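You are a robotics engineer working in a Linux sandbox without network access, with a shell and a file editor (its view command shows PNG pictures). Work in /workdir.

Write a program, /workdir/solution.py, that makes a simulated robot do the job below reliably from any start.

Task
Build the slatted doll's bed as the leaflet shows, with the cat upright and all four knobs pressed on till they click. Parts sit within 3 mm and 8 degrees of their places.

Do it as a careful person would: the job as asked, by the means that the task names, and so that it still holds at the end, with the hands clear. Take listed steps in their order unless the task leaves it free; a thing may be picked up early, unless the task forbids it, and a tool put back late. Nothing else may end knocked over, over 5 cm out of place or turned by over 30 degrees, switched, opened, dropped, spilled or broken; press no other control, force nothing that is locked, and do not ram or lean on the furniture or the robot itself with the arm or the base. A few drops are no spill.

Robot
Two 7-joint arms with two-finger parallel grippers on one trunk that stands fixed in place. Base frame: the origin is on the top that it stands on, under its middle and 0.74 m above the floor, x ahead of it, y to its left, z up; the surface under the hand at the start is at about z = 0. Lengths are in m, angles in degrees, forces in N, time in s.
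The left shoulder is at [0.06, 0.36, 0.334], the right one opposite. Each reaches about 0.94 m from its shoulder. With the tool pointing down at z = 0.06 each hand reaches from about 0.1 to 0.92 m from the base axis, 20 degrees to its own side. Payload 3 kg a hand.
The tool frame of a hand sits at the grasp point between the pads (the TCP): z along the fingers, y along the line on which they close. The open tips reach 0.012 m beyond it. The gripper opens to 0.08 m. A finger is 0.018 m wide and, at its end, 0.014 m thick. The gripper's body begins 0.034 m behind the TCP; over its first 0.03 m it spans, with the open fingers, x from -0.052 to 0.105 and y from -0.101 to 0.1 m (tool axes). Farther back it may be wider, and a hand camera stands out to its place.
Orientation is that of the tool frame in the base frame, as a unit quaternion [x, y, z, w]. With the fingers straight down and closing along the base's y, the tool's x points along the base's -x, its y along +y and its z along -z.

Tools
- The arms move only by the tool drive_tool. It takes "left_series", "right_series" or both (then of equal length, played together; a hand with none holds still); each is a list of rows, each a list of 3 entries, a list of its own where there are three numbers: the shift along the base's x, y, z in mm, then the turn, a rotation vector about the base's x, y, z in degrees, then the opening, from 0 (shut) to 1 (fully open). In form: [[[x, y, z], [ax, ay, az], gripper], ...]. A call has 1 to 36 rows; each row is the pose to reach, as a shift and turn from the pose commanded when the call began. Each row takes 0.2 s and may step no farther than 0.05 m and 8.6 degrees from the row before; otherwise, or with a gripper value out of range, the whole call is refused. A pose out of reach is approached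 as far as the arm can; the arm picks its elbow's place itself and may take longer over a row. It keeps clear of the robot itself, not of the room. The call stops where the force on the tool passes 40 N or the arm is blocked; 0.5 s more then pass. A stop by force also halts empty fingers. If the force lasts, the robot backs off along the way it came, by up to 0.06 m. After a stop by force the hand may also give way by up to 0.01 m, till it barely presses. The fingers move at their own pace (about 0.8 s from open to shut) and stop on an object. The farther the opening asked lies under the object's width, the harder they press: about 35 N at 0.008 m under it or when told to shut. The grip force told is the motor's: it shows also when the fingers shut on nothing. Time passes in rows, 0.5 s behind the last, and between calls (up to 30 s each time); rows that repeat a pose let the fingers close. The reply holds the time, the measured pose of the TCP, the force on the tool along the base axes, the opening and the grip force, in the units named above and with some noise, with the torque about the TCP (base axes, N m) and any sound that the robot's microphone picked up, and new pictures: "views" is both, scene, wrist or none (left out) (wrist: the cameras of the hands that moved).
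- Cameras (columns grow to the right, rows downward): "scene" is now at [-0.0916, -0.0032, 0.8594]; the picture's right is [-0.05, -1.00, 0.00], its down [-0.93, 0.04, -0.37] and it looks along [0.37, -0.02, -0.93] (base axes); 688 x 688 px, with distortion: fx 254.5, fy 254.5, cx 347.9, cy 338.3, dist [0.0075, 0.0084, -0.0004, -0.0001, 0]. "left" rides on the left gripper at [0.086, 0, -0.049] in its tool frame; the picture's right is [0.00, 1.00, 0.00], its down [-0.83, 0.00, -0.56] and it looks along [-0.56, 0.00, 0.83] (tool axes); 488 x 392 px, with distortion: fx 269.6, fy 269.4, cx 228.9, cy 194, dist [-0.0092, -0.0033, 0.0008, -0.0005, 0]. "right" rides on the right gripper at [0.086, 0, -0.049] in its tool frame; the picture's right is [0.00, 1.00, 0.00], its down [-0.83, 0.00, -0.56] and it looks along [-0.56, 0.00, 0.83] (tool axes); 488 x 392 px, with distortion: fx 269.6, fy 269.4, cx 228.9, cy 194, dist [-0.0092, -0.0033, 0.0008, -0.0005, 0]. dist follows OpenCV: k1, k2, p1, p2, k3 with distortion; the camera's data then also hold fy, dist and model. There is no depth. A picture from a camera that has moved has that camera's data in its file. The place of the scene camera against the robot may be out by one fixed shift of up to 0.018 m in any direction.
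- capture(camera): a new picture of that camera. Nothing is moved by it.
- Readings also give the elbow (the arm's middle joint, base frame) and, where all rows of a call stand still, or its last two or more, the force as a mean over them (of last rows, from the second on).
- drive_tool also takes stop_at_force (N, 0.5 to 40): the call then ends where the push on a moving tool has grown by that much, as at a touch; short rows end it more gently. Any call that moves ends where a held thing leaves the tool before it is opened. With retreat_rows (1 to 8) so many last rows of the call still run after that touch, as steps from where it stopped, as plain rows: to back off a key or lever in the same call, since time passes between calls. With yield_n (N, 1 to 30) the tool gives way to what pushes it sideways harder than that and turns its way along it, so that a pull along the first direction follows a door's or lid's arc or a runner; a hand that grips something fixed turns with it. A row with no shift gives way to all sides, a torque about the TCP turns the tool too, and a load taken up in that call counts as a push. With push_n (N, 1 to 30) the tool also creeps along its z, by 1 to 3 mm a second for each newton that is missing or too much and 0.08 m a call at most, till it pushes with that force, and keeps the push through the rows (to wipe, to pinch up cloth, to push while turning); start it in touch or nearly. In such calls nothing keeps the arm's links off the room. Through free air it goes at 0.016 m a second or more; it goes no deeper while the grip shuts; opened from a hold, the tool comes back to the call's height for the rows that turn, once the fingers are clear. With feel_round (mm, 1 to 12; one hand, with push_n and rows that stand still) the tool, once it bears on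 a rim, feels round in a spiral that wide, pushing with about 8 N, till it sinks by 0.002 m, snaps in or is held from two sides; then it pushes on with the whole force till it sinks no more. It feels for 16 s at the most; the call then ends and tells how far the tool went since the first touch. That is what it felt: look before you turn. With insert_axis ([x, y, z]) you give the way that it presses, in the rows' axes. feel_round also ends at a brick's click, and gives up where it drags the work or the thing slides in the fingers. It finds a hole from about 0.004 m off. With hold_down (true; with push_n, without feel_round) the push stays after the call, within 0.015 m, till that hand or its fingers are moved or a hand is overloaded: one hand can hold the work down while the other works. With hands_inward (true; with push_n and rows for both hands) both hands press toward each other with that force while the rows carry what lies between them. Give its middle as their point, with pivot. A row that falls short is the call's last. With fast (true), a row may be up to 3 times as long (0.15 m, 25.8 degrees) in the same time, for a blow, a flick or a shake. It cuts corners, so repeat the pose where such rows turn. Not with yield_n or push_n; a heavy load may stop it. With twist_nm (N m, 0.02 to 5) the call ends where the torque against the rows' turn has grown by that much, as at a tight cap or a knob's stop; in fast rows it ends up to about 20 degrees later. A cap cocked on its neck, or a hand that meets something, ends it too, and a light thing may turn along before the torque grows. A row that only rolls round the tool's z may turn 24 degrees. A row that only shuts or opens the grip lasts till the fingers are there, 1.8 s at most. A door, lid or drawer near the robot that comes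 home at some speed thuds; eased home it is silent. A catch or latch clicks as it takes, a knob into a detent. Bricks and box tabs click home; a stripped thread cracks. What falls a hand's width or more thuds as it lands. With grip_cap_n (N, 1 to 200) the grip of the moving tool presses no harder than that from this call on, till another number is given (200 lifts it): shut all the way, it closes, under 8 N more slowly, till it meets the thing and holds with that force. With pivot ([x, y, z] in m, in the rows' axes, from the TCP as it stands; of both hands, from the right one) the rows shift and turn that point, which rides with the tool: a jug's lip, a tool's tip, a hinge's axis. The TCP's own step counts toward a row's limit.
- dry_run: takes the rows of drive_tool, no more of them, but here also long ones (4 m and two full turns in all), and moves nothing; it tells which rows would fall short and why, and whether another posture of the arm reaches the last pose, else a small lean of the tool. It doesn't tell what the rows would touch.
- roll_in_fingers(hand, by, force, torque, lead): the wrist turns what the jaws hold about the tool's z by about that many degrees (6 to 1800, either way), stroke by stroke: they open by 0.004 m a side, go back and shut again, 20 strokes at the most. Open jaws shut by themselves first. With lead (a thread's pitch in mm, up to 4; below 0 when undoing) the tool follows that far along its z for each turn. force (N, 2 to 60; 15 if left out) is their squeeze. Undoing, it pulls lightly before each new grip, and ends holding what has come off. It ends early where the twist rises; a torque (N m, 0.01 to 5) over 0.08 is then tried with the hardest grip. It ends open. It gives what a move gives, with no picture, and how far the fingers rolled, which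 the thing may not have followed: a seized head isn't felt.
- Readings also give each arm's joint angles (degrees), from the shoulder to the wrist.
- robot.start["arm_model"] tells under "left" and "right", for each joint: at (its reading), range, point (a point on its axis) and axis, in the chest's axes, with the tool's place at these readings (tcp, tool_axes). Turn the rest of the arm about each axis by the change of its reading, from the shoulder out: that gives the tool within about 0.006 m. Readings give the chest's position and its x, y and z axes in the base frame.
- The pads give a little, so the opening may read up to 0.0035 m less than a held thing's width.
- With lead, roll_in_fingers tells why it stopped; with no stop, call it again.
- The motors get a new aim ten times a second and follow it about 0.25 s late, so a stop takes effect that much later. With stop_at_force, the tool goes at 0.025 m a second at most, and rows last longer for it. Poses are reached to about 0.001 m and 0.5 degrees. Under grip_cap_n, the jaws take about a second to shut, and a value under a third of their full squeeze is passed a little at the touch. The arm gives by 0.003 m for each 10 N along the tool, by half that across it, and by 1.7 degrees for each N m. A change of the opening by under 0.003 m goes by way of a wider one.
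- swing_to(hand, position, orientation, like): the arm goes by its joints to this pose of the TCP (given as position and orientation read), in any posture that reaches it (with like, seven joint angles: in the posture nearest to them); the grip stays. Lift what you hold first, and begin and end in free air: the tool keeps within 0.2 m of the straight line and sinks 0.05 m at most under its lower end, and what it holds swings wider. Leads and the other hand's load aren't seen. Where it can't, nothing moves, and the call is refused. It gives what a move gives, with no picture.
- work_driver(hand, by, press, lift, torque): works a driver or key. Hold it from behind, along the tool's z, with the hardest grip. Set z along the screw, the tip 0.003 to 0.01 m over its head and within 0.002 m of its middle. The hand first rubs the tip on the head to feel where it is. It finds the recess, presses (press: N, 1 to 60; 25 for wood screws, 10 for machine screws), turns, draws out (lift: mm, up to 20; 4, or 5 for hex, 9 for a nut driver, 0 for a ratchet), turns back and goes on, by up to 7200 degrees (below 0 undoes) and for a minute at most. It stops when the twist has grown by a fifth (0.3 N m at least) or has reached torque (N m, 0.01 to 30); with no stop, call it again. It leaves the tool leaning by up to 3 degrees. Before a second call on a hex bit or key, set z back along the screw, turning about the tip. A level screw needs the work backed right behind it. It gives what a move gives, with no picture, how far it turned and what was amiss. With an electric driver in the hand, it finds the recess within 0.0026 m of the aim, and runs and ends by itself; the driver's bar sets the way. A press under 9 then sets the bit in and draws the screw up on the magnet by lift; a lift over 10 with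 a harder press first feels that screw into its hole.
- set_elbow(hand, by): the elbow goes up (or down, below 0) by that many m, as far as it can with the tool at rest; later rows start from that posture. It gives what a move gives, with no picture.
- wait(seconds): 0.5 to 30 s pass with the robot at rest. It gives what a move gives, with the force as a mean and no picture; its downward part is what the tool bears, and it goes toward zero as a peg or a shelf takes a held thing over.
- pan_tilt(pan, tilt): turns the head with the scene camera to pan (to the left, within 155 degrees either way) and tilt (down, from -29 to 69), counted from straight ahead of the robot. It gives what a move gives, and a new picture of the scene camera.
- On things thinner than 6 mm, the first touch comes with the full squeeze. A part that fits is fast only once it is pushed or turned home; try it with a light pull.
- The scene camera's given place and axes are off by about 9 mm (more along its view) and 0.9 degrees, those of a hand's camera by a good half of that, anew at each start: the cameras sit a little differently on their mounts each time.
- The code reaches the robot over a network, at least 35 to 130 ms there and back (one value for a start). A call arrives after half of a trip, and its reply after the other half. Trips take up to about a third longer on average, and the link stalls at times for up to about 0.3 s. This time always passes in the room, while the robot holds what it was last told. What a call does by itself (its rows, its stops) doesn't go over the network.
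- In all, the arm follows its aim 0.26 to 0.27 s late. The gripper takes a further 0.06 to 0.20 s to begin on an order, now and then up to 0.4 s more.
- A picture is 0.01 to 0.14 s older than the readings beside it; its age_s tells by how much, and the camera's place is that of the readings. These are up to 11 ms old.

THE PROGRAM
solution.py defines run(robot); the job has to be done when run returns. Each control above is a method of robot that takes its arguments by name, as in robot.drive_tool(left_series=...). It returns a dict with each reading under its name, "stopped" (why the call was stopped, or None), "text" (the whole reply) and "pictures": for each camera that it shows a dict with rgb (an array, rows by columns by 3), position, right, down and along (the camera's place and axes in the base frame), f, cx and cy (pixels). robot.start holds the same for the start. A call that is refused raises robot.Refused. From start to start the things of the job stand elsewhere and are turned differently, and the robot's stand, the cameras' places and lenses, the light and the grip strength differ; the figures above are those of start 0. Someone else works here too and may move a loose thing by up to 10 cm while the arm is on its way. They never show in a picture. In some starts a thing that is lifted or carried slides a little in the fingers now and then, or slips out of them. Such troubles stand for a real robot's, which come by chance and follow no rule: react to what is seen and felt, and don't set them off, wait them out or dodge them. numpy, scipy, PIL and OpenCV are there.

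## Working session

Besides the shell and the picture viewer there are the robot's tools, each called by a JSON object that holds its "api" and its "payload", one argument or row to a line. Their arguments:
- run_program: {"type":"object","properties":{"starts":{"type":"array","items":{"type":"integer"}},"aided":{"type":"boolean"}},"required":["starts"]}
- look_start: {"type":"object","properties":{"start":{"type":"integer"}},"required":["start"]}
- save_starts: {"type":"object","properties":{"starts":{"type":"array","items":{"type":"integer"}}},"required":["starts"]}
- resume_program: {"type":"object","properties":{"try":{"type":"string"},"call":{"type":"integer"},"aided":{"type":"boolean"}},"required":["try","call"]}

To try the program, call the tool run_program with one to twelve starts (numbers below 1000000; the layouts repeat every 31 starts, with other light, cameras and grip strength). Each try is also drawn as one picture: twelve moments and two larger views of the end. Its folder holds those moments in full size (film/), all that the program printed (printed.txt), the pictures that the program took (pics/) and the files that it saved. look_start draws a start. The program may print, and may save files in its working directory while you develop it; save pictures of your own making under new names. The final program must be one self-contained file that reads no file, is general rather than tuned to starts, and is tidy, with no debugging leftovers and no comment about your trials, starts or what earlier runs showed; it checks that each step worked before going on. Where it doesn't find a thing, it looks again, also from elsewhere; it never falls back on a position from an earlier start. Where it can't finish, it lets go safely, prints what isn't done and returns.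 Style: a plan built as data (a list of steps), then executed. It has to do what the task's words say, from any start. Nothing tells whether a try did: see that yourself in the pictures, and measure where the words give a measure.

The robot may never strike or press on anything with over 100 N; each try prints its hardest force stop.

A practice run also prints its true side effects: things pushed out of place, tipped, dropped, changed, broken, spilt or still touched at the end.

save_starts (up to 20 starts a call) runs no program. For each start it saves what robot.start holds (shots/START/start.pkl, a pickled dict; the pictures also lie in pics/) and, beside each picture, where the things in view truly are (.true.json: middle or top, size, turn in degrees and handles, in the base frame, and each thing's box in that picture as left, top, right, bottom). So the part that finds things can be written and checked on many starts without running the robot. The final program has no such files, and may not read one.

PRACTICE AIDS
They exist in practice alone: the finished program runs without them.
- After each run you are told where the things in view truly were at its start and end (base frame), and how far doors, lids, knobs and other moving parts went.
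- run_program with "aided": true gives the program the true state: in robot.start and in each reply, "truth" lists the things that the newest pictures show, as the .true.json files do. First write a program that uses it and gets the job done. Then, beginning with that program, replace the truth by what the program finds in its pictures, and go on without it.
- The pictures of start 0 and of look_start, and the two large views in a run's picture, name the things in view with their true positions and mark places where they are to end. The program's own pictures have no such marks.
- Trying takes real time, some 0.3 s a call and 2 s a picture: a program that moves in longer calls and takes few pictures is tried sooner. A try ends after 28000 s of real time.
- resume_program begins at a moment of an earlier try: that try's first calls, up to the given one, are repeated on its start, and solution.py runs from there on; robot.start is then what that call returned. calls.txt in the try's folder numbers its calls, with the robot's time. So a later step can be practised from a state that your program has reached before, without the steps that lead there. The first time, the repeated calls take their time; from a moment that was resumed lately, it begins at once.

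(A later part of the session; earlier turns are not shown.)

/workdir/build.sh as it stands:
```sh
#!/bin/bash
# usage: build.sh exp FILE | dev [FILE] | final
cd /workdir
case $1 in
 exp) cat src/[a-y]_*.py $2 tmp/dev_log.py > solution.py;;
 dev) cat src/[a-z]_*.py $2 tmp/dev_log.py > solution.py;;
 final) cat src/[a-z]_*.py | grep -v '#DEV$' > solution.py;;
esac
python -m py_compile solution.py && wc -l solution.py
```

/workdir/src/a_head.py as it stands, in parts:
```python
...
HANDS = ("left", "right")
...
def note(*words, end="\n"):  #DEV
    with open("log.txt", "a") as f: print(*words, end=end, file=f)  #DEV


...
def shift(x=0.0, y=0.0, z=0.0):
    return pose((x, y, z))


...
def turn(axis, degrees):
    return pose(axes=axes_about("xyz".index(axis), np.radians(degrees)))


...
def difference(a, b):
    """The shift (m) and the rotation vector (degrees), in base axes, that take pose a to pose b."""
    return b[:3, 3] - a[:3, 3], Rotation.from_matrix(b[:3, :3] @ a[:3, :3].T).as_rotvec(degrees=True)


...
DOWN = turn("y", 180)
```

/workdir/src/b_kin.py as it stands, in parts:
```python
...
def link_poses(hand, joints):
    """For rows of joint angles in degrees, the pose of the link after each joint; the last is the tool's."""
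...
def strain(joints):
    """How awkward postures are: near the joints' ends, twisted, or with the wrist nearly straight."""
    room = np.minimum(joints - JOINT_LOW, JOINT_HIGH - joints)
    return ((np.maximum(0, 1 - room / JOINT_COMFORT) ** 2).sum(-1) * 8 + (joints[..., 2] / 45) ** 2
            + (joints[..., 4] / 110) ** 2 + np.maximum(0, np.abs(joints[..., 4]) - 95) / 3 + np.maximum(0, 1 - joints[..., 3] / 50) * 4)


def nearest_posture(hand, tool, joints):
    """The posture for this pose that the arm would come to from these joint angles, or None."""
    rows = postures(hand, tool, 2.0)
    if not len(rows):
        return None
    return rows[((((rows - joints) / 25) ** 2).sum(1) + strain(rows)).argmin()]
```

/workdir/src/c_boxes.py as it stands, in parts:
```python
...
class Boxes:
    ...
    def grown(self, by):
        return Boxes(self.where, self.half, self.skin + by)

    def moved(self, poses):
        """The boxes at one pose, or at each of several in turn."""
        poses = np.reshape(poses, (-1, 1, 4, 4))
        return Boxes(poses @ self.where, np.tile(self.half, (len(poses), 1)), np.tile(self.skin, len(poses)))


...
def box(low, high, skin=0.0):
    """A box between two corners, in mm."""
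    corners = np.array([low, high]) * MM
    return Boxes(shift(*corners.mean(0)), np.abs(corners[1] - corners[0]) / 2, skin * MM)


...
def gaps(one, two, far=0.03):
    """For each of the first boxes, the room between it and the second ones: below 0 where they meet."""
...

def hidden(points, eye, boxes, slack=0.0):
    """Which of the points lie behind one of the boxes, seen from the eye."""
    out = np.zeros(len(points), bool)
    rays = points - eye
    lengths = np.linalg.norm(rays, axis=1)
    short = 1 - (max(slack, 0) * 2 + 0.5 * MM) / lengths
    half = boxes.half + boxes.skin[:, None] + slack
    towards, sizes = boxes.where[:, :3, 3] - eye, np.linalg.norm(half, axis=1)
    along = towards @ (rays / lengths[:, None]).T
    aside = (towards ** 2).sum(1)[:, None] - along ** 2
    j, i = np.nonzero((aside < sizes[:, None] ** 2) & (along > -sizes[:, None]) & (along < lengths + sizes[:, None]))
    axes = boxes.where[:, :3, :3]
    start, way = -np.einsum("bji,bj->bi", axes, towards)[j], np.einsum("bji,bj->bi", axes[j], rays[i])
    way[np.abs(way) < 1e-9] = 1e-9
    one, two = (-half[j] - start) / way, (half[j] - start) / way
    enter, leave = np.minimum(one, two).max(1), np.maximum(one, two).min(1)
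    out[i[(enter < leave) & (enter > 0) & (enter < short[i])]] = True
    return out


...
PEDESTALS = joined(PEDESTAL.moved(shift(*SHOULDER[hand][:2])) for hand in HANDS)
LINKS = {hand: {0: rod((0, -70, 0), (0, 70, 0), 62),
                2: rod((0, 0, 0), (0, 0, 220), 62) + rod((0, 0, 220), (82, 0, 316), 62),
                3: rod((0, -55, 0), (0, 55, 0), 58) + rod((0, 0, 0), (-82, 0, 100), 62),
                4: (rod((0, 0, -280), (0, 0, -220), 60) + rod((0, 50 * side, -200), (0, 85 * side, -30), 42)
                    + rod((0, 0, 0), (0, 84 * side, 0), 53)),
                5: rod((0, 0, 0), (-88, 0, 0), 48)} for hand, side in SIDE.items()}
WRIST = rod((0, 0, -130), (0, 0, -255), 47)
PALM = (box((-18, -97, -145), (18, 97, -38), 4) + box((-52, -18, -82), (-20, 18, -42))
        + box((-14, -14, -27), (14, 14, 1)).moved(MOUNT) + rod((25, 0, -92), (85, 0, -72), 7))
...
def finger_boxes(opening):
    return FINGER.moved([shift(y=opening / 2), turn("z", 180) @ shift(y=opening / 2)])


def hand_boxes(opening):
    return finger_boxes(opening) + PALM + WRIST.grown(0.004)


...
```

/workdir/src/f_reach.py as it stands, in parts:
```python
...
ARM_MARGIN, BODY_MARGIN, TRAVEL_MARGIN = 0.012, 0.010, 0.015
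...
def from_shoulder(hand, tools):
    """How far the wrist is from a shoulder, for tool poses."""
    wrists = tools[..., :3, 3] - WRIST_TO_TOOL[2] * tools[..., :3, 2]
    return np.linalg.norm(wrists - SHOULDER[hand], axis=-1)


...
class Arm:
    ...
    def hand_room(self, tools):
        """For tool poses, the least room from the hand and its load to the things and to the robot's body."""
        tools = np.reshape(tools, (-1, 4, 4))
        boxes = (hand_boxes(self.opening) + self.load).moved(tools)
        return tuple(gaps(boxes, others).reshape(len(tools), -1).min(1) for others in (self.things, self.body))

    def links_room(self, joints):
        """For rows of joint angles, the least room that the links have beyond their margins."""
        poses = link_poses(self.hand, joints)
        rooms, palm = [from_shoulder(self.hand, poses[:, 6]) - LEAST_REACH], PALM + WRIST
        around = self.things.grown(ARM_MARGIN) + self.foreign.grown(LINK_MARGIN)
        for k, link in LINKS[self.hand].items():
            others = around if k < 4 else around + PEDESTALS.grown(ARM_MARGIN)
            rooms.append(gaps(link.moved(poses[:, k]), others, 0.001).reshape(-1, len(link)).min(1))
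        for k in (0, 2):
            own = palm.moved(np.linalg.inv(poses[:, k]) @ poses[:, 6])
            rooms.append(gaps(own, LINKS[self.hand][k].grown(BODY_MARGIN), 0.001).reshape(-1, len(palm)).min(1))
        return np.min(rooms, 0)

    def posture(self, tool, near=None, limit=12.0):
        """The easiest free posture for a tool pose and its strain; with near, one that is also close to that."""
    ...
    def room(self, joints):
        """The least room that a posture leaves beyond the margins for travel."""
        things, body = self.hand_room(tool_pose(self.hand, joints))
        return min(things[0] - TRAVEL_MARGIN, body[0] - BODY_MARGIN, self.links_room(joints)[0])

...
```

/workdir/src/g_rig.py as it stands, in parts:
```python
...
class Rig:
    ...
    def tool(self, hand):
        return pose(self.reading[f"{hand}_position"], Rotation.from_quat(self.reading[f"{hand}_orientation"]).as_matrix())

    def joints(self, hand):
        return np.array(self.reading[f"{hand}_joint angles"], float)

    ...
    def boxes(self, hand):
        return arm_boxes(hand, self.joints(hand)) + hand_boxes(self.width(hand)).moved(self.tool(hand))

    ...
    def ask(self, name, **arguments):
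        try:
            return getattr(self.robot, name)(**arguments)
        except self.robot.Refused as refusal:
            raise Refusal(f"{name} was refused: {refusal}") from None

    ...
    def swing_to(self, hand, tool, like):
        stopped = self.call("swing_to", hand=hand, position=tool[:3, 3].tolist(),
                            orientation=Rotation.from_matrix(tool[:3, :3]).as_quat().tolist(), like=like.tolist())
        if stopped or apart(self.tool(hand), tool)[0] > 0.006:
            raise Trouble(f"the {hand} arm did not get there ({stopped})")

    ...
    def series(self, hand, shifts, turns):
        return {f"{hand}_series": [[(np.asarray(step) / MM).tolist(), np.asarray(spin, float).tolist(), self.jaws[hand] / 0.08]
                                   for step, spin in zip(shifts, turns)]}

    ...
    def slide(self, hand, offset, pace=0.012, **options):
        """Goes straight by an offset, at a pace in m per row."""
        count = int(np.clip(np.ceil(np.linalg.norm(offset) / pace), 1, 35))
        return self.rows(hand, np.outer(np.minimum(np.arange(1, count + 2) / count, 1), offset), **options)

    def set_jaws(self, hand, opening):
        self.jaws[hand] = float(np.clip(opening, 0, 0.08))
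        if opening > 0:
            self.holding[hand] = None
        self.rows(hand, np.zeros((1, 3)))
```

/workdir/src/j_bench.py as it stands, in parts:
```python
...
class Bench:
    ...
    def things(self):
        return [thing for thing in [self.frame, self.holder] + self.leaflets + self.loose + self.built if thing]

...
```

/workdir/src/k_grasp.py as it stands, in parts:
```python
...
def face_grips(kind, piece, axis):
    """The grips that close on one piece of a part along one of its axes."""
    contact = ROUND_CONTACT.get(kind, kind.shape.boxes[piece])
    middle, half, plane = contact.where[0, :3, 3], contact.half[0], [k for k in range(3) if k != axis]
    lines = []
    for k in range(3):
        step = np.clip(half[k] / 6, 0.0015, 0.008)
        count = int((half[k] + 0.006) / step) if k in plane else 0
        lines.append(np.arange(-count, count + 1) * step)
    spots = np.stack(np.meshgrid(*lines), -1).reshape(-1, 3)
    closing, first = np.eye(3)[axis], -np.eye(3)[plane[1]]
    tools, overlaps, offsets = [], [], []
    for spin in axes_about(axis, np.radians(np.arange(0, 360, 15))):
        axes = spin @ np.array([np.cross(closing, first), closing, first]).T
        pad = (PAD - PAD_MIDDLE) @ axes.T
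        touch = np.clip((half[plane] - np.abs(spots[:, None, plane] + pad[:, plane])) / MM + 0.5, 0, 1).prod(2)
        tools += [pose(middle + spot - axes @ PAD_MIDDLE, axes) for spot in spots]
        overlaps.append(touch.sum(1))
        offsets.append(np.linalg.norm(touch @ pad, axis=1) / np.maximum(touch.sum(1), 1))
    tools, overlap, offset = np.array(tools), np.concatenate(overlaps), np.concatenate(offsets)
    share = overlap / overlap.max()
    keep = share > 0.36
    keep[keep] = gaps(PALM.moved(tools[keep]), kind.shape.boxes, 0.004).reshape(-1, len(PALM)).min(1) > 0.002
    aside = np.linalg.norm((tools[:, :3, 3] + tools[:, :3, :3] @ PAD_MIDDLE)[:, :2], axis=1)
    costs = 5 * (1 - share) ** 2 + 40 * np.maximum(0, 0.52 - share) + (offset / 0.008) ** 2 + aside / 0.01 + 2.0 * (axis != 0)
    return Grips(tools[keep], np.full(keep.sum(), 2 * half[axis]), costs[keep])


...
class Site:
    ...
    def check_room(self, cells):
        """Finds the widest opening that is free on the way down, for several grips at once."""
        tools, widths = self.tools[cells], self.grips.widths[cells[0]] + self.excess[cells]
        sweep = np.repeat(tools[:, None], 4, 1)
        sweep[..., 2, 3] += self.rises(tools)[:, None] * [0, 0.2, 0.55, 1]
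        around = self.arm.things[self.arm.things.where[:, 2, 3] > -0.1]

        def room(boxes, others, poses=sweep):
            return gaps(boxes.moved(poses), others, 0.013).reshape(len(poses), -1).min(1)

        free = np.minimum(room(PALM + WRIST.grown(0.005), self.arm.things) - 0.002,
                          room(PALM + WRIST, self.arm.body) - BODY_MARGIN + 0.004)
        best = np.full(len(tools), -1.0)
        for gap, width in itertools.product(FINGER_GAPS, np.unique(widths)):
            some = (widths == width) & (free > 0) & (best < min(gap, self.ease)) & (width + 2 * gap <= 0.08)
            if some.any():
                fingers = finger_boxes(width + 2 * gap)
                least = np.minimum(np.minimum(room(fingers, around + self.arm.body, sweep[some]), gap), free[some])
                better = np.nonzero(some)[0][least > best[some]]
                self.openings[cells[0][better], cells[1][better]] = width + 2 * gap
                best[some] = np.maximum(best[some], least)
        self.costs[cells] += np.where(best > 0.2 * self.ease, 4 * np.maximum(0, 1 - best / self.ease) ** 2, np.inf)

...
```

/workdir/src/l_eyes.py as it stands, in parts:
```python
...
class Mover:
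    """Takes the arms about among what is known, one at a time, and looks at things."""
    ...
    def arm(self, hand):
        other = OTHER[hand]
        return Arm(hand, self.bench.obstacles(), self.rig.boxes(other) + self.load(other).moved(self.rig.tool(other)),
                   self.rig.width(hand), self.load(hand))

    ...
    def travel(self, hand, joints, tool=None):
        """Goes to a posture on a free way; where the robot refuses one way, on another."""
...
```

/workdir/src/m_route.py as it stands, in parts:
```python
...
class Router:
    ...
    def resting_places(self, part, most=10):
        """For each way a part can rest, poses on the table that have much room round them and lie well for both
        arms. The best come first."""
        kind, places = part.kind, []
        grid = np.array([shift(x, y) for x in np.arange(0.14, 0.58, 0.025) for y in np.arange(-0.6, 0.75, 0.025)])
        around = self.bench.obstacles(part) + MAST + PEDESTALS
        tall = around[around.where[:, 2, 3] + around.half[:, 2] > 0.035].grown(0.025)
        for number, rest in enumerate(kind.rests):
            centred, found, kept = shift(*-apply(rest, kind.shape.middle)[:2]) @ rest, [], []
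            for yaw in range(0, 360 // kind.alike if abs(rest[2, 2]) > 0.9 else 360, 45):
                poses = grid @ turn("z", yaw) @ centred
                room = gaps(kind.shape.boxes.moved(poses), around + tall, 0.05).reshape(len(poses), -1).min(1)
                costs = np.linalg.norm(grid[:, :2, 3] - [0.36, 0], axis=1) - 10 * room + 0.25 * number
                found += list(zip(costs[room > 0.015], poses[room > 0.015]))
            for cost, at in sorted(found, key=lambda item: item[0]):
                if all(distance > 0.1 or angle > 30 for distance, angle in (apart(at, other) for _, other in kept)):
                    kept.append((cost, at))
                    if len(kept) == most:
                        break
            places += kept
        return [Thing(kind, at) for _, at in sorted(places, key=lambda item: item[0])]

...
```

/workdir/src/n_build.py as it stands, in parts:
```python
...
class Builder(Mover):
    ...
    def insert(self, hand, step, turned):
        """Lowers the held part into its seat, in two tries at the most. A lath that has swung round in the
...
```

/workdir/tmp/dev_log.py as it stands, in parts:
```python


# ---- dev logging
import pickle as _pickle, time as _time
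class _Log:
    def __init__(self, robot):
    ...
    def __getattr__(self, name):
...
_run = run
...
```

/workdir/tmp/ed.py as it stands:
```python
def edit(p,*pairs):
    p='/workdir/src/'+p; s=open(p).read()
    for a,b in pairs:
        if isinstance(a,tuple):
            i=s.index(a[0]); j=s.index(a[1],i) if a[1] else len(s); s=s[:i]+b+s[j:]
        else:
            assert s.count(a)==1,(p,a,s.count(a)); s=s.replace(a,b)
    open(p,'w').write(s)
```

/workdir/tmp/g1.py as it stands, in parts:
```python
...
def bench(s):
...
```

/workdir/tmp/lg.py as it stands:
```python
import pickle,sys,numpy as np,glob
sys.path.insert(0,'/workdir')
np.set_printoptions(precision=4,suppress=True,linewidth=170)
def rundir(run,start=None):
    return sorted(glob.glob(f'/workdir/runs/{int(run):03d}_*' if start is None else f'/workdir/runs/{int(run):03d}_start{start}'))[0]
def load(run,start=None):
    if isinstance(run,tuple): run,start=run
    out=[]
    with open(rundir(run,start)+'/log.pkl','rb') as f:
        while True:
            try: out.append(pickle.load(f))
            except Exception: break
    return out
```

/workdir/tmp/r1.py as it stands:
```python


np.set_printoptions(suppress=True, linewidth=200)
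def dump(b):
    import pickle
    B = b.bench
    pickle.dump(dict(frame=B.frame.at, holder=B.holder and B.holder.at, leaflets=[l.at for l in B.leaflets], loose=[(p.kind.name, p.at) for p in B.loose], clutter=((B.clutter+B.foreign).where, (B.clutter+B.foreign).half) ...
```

```bash
cd /workdir && python - <<'E'
import sys
sys.path.insert(0,'tmp')
from ed import edit
edit('f_reach.py',(('''        boxes = (hand_boxes(self.opening) + self.load).moved(tools)
''','''    def links_room'''),'''        tips, palm = finger_boxes(self.opening) + self.load, PALM + WRIST.grown(0.004)
        return (room_at(tools, tips + palm, self.things),
                np.minimum(room_at(tools, palm, self.body), room_at(tools, tips, self.foreign + PEDESTALS)))

'''),('''        tools = np.reshape(tools, (-1, 4, 4))
        tips''','''        tools = np.reshape(tools, (-1, 4, 4))
        tips'''))
edit('c_boxes.py',('''def hidden(points''','''def room_at(poses, boxes, others, far=0.03):
    """For each pose (or row of poses) of some boxes, the least room between them and others."""
    return gaps(boxes.moved(poses), others, far).reshape(len(poses), -1).min(1)


def hidden(points'''))
edit('k_grasp.py',(('''        def room(boxes, others, poses=sweep):''','''        best = np.full'''),'''        free = np.minimum(room_at(sweep, PALM + WRIST.grown(0.005), self.arm.things, 0.013) - 0.002,
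                          room_at(sweep, PALM + WRIST, self.arm.body, 0.013) - BODY_MARGIN + 0.004)
'''),('''        around = self.arm.things[self.arm.things.where[:, 2, 3] > -0.1]

''','''        around = self.arm.things[self.arm.things.where[:, 2, 3] > -0.1] + self.arm.foreign + PEDESTALS
'''),('''                fingers = finger_boxes(width + 2 * gap)
                least = np.minimum(np.minimum(room(fingers, around + self.arm.body, sweep[some]), gap), free[some])
''','''                room = room_at(sweep[some], finger_boxes(width + 2 * gap), around, 0.013)
                least = np.minimum(np.minimum(room, gap), free[some])
'''),("keep[keep] = gaps(PALM.moved(tools[keep]), kind.shape.boxes, 0.004).reshape(-1, len(PALM)).min(1) > 0.002","keep[keep] = room_at(tools[keep], PALM, kind.shape.boxes, 0.004) > 0.002"))
edit('f_reach.py',("rooms.append(gaps(link.moved(poses[:, k]), others, 0.001).reshape(-1, len(link)).min(1))","rooms.append(room_at(poses[:, k], link, others, 0.001))"),
('''            own = palm.moved(np.linalg.inv(poses[:, k]) @ poses[:, 6])
            rooms.append(gaps(own, LINKS[self.hand][k].grown(BODY_MARGIN), 0.001).reshape(-1, len(palm)).min(1))
''','''            tools = np.linalg.inv(poses[:, k]) @ poses[:, 6]
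            rooms.append(room_at(tools, palm, LINKS[self.hand][k].grown(BODY_MARGIN), 0.001))
'''))
edit('m_route.py',("room = gaps(kind.shape.boxes.moved(poses), around + tall, 0.05).reshape(len(poses), -1).min(1)","room = room_at(poses, kind.shape.boxes, around + tall, 0.05)"))
E
cd tmp; python p4.py | head -3; cd ..; for s in 30 6200 3112 6205 6216; do echo == $s; grep -v CHECK runs/030_start$s/log.txt | grep -B1 -E "Trouble\('there is no free|Refusal" | grep -v '^--' | cut -c1-250; done
```

```text
[('flat knob', array([0.444, 0.17 , 0.009])), ('flat knob', array([0.448, 0.222, 0.009])), ('ball knob', array([0.055, 0.237, 0.017])), ('ball knob', array([ 0.629, -0.132,  0.017]))]
[0.0553 0.237  0.017 ] [7.7, 8.7]
[ 0.6287 -0.1325  0.017 ] [3.3, 0.4]
== 30
panel [117.   0.] r 930 c7.2 seen 0.45 p0.82 s0.8 [ 2.  -0.7] seen 0.79 p0.94 s0.8 [-2.6  1. ] w-0.6  Fz 0.2
 ! Trouble('there is no free way for the right arm') 948.0 [0.258 0.324 0.112]
panel [117.   0.] r 948 c0.7
 ! Trouble('there is no free way for the right arm') 948.0 [0.258 0.324 0.112]
== 6200
panel [117.   0.] r 678 c3.9 seen 0.49 p0.79 s0.8 [-0.7 -0.1] seen 0.77 p0.92 s0.8 [0.7 1.6] w-0.7  Fz -0.2
 ! Trouble('there is no free way for the right arm') 701.0 [0.29  0.326 0.112]
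panel [117.   0.] r 712 c5.1 seen 0.46 p0.71 s0.8 [-0.1  0.9] seen 0.70 p0.92 s0.8 [ 0.  -3.5] w-0.4  Fz -0.4
 ! Trouble('there is no free way for the right arm') 729.6 [0.291 0.335 0.106]
== 3112
lath [-40.   0.] l 89 c11.8 seen 0.60 p0.78 s1.0 [ 1.4 -0.1]
 ! Trouble('there is no free way for the left arm') 114.0 [0.097 0.111 0.147]
lath [40.  0.] l 192 c16.0 seen 0.62 p0.74 s1.0 [-0.5 -1.4] lead lead lead lead lead lead lead lead lead lead lead lead lead lead
 ! Trouble('there is no free way for the left arm') 241.5 [0.023 0.186 0.099]
lath rest r 411 c31.0 seen 0.51 p0.69 s1.0 [0.2 2.4]
 ! Trouble('there is no free way for the right arm') 423.2 [0.099 0.109 0.147]
lath [0. 0.] l 423 c26.9 lead lead seen 0.84 p0.85 s0.9 [0.6 4.4] lead refused lead lead lead lead
 ! Trouble('there is no free way for the left arm') 469.5 [0.142 0.198 0.053]
lath [80.  0.] l 681 c17.2 seen 0.70 p0.95 s1.0 [-1.4  0.3] seen 0.65 p0.94 s0.9 [-0.1  1. ] w-1.0  lead lead lead lead lead lead lead lead refused lead lead lead lead lead
 ! Trouble('there is no free way for the left arm') 759.6 [0.342 0.476 0.147]
lath [80.  0.] l 808 c16.5 seen 0.56 p0.41 s1.0 [-0.8  0.1] seen 0.58 p0.94 s1.0 [-0.2  0.1] w-1.0  lead lead lead lead | frame 0.98 [ 0.6 -0.5] 0.06 hand 0.69/0.60
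 ! Refusal('swing_to was refused: it found no way there; nothing moved') 846.2 [0.322 0.461 0.089]
lath [80.  0.] l 846 c8.4 lead lead lead lead lead lead lead lead lead lead lead lead lead lead
 ! Trouble('there is no free way for the left arm') 872.9 [0.324 0.472 0.127]
== 6205
lath [80.  0.] l 280 c9.2 seen 0.90 p0.86 s1.0 [-0.3 -0.2] lead lead lead seen 0.76 p0.82 s1.0 [ 2.5 -0.7]
 ! Refusal('swing_to was refused: it found no way there; nothing moved') 312.6 [ 0.23  -0.362  0.055]
lath [80.  0.] l 313 c9.6 seen 0.92 p0.86 s1.0 [-0.   0.3] lead lead lead refused lead lead lead lead lead lead lead lead lead lead
 ! Trouble('there is no free way for the left arm') 398.9 [ 0.48  -0.31   0.255]
== 6216
lath [80.  0.] l 220 c6.7 seen 0.63 p0.53 s1.0 [-0.8  0.7] lead lead lead lead refused lead lead lead lead lead lead lead lead lead
 ! Trouble('there is no free way for the left arm') 290.0 [ 0.324 -0.386  0.232]
```

```bash
cd /workdir/tmp && cat > tt.py <<'E'
# timeline by time: tt.py run start t0 t1
from lg import *
L=load(int(sys.argv[1]),int(sys.argv[2])); a,b=map(float,sys.argv[3:5]); t=0
for i,(name,kw,r) in enumerate(L):
    t=r.get('t',t) if name not in('capture','dry_run') else t
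    if a<=t<=b:
        h=kw.get('hand') or kw.get('camera') or ('left' if 'left_series' in kw else 'right')
        if 'refused' in r: print(i,'  REF',np.round(kw.get('position',0),3),np.round(kw.get('like',0)).astype(int))
        elif name=='dry_run': print(i,'  dry',r['text'][:6],r['text'][29:120]) if 'every row' not in r['text'] else 0
        elif name=='capture': print(i,'  pic')
        else: print(i,name[:2],h[0],r['t'],np.round(r[h+'_position'],3),np.round(r[h+'_joint angles']).astype(int),(r['stopped'] or '')[28:70])
E
python tt.py 30 6216 222 291 | head -90
```

```text
118 dr l 222.9 [0.253 0.025 0.16 ] [  65   -6   -8  154   13   38 -133] 
119 sw l 225.2 [ 0.292 -0.3    0.112] [ 65  38   5 101  27  31 -74] 
120   pic
121   REF [ 0.254 -0.366  0.057] [  74   57    2   71   -2   52 -109]
122   dry left h ow 16, 17 (row 16: the arm would meet the other arm; short by 0.006 m and 6.0 degrees; no c
124 dr l 228.7 [ 0.267 -0.343  0.087] [ 44  54  35  85 -24  44 -71] 
125   REF [ 0.254 -0.366  0.057] [  74   57    2   71   -2   52 -109]
126   dry left h ow 8, 9 (row 8: the arm would meet the other arm; short by 0.005 m and 2.0 degrees; no clea
128 dr l 230.5 [ 0.266 -0.345  0.051] [ 49  60  33  77 -30  51 -82] 
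129   REF [ 0.254 -0.366  0.117] [ 50  58  38  71 -36  62 -94]
130   dry left h ow 4, 5, 6, 7, 8, 9 (row 4: the arm would meet the other arm; short by 0.009 m and 2.0 degr
131   dry left h ow 4, 5 (row 4: the arm would meet the other arm; short by 0.009 m and 2.0 degrees; no clea
133 dr l 232.5 [ 0.263 -0.35   0.068] [ 40  67  50  75 -49  60 -78] 
134   REF [ 0.254 -0.366  0.117] [ 50  58  38  71 -36  62 -94]
135   dry left h ow 3, 4, 5, 6, 7, 8, 9 (row 3: the arm would meet the other arm; short by 0.005 m and 2.0 d
136   dry left h ow 3, 4, 5 (row 3: the arm would meet the other arm; short by 0.005 m and 2.0 degrees; no c
138 dr l 234.9 [ 0.259 -0.354  0.076] [ 31  90  82  71 -85  81 -74] 
139   REF [ 0.259 -0.354  0.136] [ 33  74  71  73 -66  76 -76]
140   dry left h ow 1, 2, 3, 4, 5, 6, 7, 8, 9 (row 1: the arm would meet the other arm; short by 0.007 m and
141   dry left h ow 1, 2, 3, 4, 5 (row 1: the arm would meet the other arm; short by 0.007 m and 0.0 degrees
142   dry left h ow 1, 2, 3 (row 1: the arm would meet the other arm; short by 0.007 m and 0.0 degrees; no c
143 sw l 238.4 [ 0.522 -0.094  0.486] [ 30  10  24  88 -29  75 -68] 
144   REF [ 0.254 -0.366  0.057] [  74   57    2   71   -2   52 -109]
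145 sw l 240.6 [ 0.428 -0.273  0.282] [ 51  34  14  80 -16  64 -88] 
146   REF [ 0.254 -0.366  0.057] [  74   57    2   71   -2   52 -109]
147   dry left h ow 13, 14, 15, 16, 17 (row 13: the arm would meet the other arm; short by 0.007 m and 1.0 d
149 dr l 243.9 [ 0.348 -0.335  0.17 ] [ 55  47  18  74 -18  59 -94] 
150   REF [ 0.233 -0.326  0.464] [ 67  34  16  51 -11  95 -90]
152 dr l 249.0 [ 0.231 -0.325  0.465] [ 50  42  54  50 -35 100 -82] 
153 sw l 250.9 [ 0.332 -0.271  0.267] [  57   39   16   70  -14   86 -108] 
154   REF [ 0.254 -0.366  0.057] [  74   57    2   71   -2   52 -109]
155   dry left h ow 8, 9, 10, 11, 12, 13, 14, 15, 16, 17 (row 8: the arm would meet the other arm; short by 
156   dry left h ow 8, 9 (row 8: the arm would meet the other arm; short by 0.008 m and 0.0 degrees; no clea
158 dr l 252.7 [ 0.314 -0.302  0.212] [  58   44   17   70  -14   78 -107] 
159 sw l 254.8 [ 0.399 -0.103  0.497] [  53    3    2   91   -3   86 -110] 
160   REF [ 0.254 -0.366  0.057] [  74   57    2   71   -2   52 -109]
161 sw l 256.4 [ 0.363 -0.277  0.3  ] [  61   30    5   81   -5   69 -109] 
162   REF [ 0.254 -0.366  0.057] [  74   57    2   71   -2   52 -109]
163   dry left h ow 11, 12, 13, 14, 15, 16, 17 (row 11: the arm would meet the other arm; short by 0.009 m a
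165 dr l 260.0 [ 0.318 -0.338  0.183] [ 42  53  43  73 -36  67 -94] 
166 sw l 262.4 [ 0.351 -0.182  0.511] [  46    2   18   93   -7   72 -114] 
167   REF [ 0.254 -0.366  0.057] [  74   57    2   71   -2   52 -109]
168 sw l 263.9 [ 0.335 -0.311  0.31 ] [  58   30   12   82   -6   62 -111] 
169   REF [ 0.254 -0.366  0.057] [  74   57    2   71   -2   52 -109]
170   dry left h ow 10, 11, 12, 13, 14, 15, 16, 17 (row 10: the arm would meet the other arm; short by 0.008
172 dr l 267.8 [ 0.3   -0.352  0.186] [ 35  60  57  74 -50  68 -90] 
173 sw l 270.4 [ 0.35  -0.199  0.617] [  44    2   24   82  -19   73 -112] 
174   REF [ 0.254 -0.366  0.117] [ 50  58  38  71 -36  62 -94]
175 sw l 272.2 [ 0.339 -0.322  0.377] [  47   30   31   76  -27   68 -103] 
176   REF [ 0.254 -0.366  0.117] [ 50  58  38  71 -36  62 -94]
177   dry left h ow 11, 12, 13, 14, 15, 16, 17 (row 11: the arm would meet the other arm; short by 0.017 m a
179 dr l 274.7 [ 0.304 -0.353  0.249] [ 50  43  32  74 -30  64 -99] 
180 sw l 277.3 [ 0.339 -0.258  0.585] [  55   11   18   76  -26   73 -105] 
181   REF [ 0.254 -0.366  0.117] [ 50  58  38  71 -36  62 -94]
182 sw l 279.6 [ 0.32  -0.346  0.346] [ 53  35  28  74 -31  67 -99] 
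183   REF [ 0.254 -0.366  0.117] [ 50  58  38  71 -36  62 -94]
184   dry left h ow 8, 9, 10, 11, 12, 13, 14, 15, 16, 17 (row 8: the arm would meet the other arm; short by 
185   dry left h ow 8, 9 (row 8: the arm would meet the other arm; short by 0.007 m and 1.0 degrees; no clea
187 dr l 281.4 [ 0.309 -0.358  0.286] [ 54  40  28  73 -30  66 -99] 
188 sw l 283.5 [ 0.316 -0.328  0.4  ] [  58   27   22   78  -35   68 -106] 
189   REF [ 0.254 -0.366  0.117] [ 50  58  38  71 -36  62 -94]
190   dry left h ow 8, 9, 10, 11, 12, 13, 14, 15, 16, 17 (row 8: the arm would meet the other arm; short by 
191   dry left h ow 8, 9 (row 8: the arm would meet the other arm; short by 0.009 m and 1.0 degrees; no clea
193 dr l 285.2 [ 0.304 -0.346  0.324] [  58   34   23   76  -34   66 -104] 
194 sw l 286.7 [ 0.382 -0.363  0.412] [  60   33    9   67   -9   59 -117] 
195   REF [ 0.254 -0.366  0.057] [  74   57    2   71   -2   52 -109]
196   dry left h ow 10, 11, 12, 13, 14, 15, 16, 17 (row 10: the arm would meet the other arm; short by 0.024
198 dr l 290.0 [ 0.324 -0.386  0.232] [  46   52   38   68  -35   60 -100] 
```

```bash
cd /workdir && cat > tmp/p8.py <<'E'
from g1 import *
np.set_printoptions(precision=3)
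for q in ([-55,-35,0,125,0,90,-45],[0,-35,-80,125,0,90,-45],[0,-35,-70,120,-25,80,-45],[0,-30,-75,120,-28,75,-45],[-10,-35,-60,120,-28,80,-45],[0,-35,-60,115,-28,80,-45],[0,-35,-60,115,28,80,-45]):
    q=np.array(q,float); P=link_poses('left',q)[0]; print(q,'elbow',P[3,:3,3],'wrist',P[4,:3,3],'tcp',P[6,:3,3],'z',P[6,:3,2],round(float(strain(q)),1))
E
cd tmp; python p8.py
```

```text
[-55. -35.   0. 125.   0.  90. -45.] elbow [-0.005  0.267  0.64 ] wrist [0.215 0.581 0.723] tcp [0.266 0.654 0.516] z [-0. -0. -1.] 0.0
[  0. -35. -80. 125.   0.  90. -45.] elbow [-0.11   0.441  0.601] wrist [0.03  0.798 0.512] tcp [0.149 0.752 0.327] z [ 0.388 -0.565 -0.728] 3.2
[  0. -35. -70. 120. -25.  80. -45.] elbow [-0.098  0.438  0.609] wrist [0.076 0.789 0.584] tcp [0.14  0.836 0.373] z [ 0.09  -0.136 -0.987] 2.5
[  0. -30. -75. 120. -28.  75. -45.] elbow [-0.08   0.44   0.618] wrist [0.065 0.801 0.562] tcp [0.107 0.863 0.35 ] z [ 0.009 -0.078 -0.997] 2.8
[-10. -35. -60. 120. -28.  80. -45.] elbow [-0.098  0.405  0.617] wrist [0.065 0.762 0.625] tcp [0.117 0.836 0.419] z [ 0.039 -0.008 -0.999] 1.8
[  0. -35. -60. 115. -28.  80. -45.] elbow [-0.087  0.431  0.617] wrist [0.12  0.763 0.655] tcp [0.19  0.843 0.456] z [ 0.08   0.049 -0.996] 1.8
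[  0. -35. -60. 115.  28.  80. -45.] elbow [-0.087  0.431  0.617] wrist [0.12  0.763 0.655] tcp [0.315 0.754 0.544] z [ 0.736 -0.413 -0.536] 1.8
```

```bash
cd /workdir && cat > tmp/x5.py <<'E'
def run(robot):
    m=Mover(robot); rig=m.rig
    for hand in HANDS: rig.slide(hand,(0,0,max(.001,.37-rig.tool(hand)[2,3])),.04)
    m.bench.foreign=box((-400,-150,0),(1200,2000,130))+box((500,-2000,0),(1200,2000,290))
    rig.set_jaws('left',.025)
    for park in ([-55,-35,0,125,0,90,-45],[0,-30,-62,112,-25,78,-45]):
        m.travel('right',np.array(park,float)); note('park',rig.joints('right'))
        for y,z,yaw in ((-.36,.07,0),(-.32,.11,180),(-.27,.07,0),(-.20,.07,0),(-.40,.11,0)):
            mk=lambda x: shift(x,y,z)@turn('z',yaw)@DOWN
            j=m.arm('left').posture(mk(.38),limit=25)[0]
            try: m.travel('left',j,mk(.38))
            except Trouble as e: note(e); continue
            last=.38
            for x in np.arange(.365,.1,-.015):
                T=mk(x); j=nearest_posture('left',T,rig.joints('left'))
                if j is None: note('noik'); break
                try: rig.swing_to('left',T,j); last=x
                except Trouble as e: break
            jl=rig.joints('left'); arm=m.arm('left'); P=link_poses('left',jl)
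            gl=min(room_at(P[:,k],l,arm.foreign,.2)[0] for k,l in LINKS['left'].items()); H=PALM+WRIST
            gh=room_at(rig.tool('left')[None],H,arm.foreign,.2)[0]; gp=room_at(rig.tool('left')[None],H,PEDESTALS,.2)[0]
            reach=last
            for x in np.arange(last-.01,.1,-.01):
                a,b=difference(rig.tool('left'),mk(x))
                if 'every row' in rig.ask('dry_run',**rig.series('left',[a],[b]))['text']: reach=x
                else: break
            note(y,z,yaw,'swing to %.3f rows to %.3f'%(last,reach),'links %.0f hand %.0f ped %.0f'%(gl*1e3,gh*1e3,gp*1e3),'wrist %.3f'%from_shoulder('right',rig.tool('left')),jl.round())
            rig.slide('left',(.38-last,0,0.0),.025)
        m.travel('left',np.array([0,-20,0,130,0,65,0.]))
E
./build.sh exp tmp/x5.py
```

```text
2488 solution.py
```

{"api": "run_program", "payload": {
  "starts": [0]
}}

```text
start 0: the program crashed; ended at 54 s after 68 calls; force stops 0; side effects: none; picture: runs/032_start0/film.png
truly, at the start (base frame, m): doll bed frame middle [0.315, 0.071, 0.025], turned -93.0 degrees; bed lath middle [0.301, -0.094, 0.006], turned -90.0 degrees; bed lath middle [0.286, -0.163, 0.006], turned -95.0 degrees; bed lath middle [0.305, -0.217, 0.006], turned -90.0 degrees; bed lath middle [0.129, -0.014, 0.006], turned 0.0 degrees; bed lath middle [0.146, -0.214, 0.006], turned 174.0 degrees; headboard slat middle [0.346, 0.407, 0.06], turned -85.0 degrees; headboard slat middle [0.35, 0.356, 0.06], turned -85.0 degrees; headboard slat middle [0.354, 0.304, 0.06], turned -85.0 degrees; headboard slat middle [0.358, 0.252, 0.06], turned -85.0 degrees; footboard panel middle [0.29, 0.327, 0.04], turned -85.0 degrees; tall bed post middle [0.407, 0.412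, 0.069], turned -85.0 degrees; tall bed post middle [0.412, 0.361, 0.069], turned -85.0 degrees; head rail middle [0.425, -0.178, 0.008], turned -170.0 degrees; short bed post middle [0.474, 0.4, 0.043], turned -10.0 degrees; short bed post middle [0.187, 0.266, 0.043], turned -83.0 degrees
truly, at the end (base frame, m): doll bed frame middle [0.315, 0.071, 0.025], turned -93.0 degrees; bed lath middle [0.301, -0.094, 0.006], turned -90.0 degrees; bed lath middle [0.286, -0.163, 0.006], turned -95.0 degrees; bed lath middle [0.242, -0.223, 0.006], turned -90.0 degrees; bed lath middle [0.129, -0.014, 0.006], turned 0.0 degrees; bed lath middle [0.146, -0.214, 0.006], turned 174.0 degrees; headboard slat middle [0.346, 0.407, 0.06], turned -85.0 degrees; footboard panel middle [0.29, 0.327, 0.04], turned -85.0 degrees; tall bed post middle [0.407, 0.412, 0.069], turned -85.0 degrees; tall bed post middle [0.412, 0.361, 0.069], turned -85.0 degrees; head rail middle [0.425, -0.178, 0.008], turned -170.0 degrees; short bed post middle [0.474, 0.4, 0.043], turned -10.0 degrees; short bed post middle [0.187, 0.266, 0.043], turned -83.0 degrees; foot rail middle [0.494, -0.35, 0.008], turned -2.0 degrees; ball knob middle [0.485, -0.04, 0.017], turned 180.0 degrees; ball knob middle [0.466, 0.098, 0.017], turned 145.0 degrees
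Traceback (most recent call last):
  File "solution.py", line 2488, in run
    return _run(_Log(robot))
  File "solution.py", line 2446, in run
    try: m.travel('left',j,mk(.38))
         ~~~~~~~~^^^^^^^^^^^^^^^^^^
  File "solution.py", line 1676, in travel
    way = self.arm(hand).way(rig.joints(hand), joints, self.random, refusals % 2) if refusals < 4 else None
          ~~~~~~~~~~~~~~~~~~^^^^^^^^^^^^^^^^^^^^^^^^^^^^^^^^^^^^^^^^^^^^^^^^^^^^^
  File "solution.py", line 816, in way
    if not roundabout and self.clear(start, end):
                          ~~~~~~~~~~^^^^^^^^^^^^
  File "solution.py", line 782, in clear
    rows = np.linspace(start, end, int(np.abs(end - start) @ [0.8, 0.8, 0.5, 0.5, 0.3, 0.3, 0.15] / 1.2) + 3)
                                              ~~~~^~~~~~~
TypeError: unsupported operand type(s) for -: 'NoneType' and 'float'
```

```bash
cd /workdir && ./build.sh dev tmp/r1.py; cat runs/032_start0/log.txt
```

```text
2506 solution.py
park [-53.9 -34.9  -0.9 124.9  -0.4  90.1 -44.8]
-0.36 0.07 0 swing to 0.350 rows to 0.280 links 19 hand 128 ped 113 wrist 0.295 [69. 62. -2. 60.  2. 58. 68.]
-0.32 0.11 180 swing to 0.335 rows to 0.255 links 7 hand 109 ped 160 wrist 0.278 [  66.   48.    3.   80.   -3.   52. -110.]
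-0.27 0.07 0 swing to 0.275 rows to 0.245 links 17 hand 57 ped 63 wrist 0.240 [ 70.  41.   2. 100.  -2.  39.  72.]
-0.2 0.07 0 swing to 0.170 rows to 0.160 links 32 hand 22 ped 44 wrist 0.203 [ 81.  29.  -2. 122.   2.  29.  78.]
```

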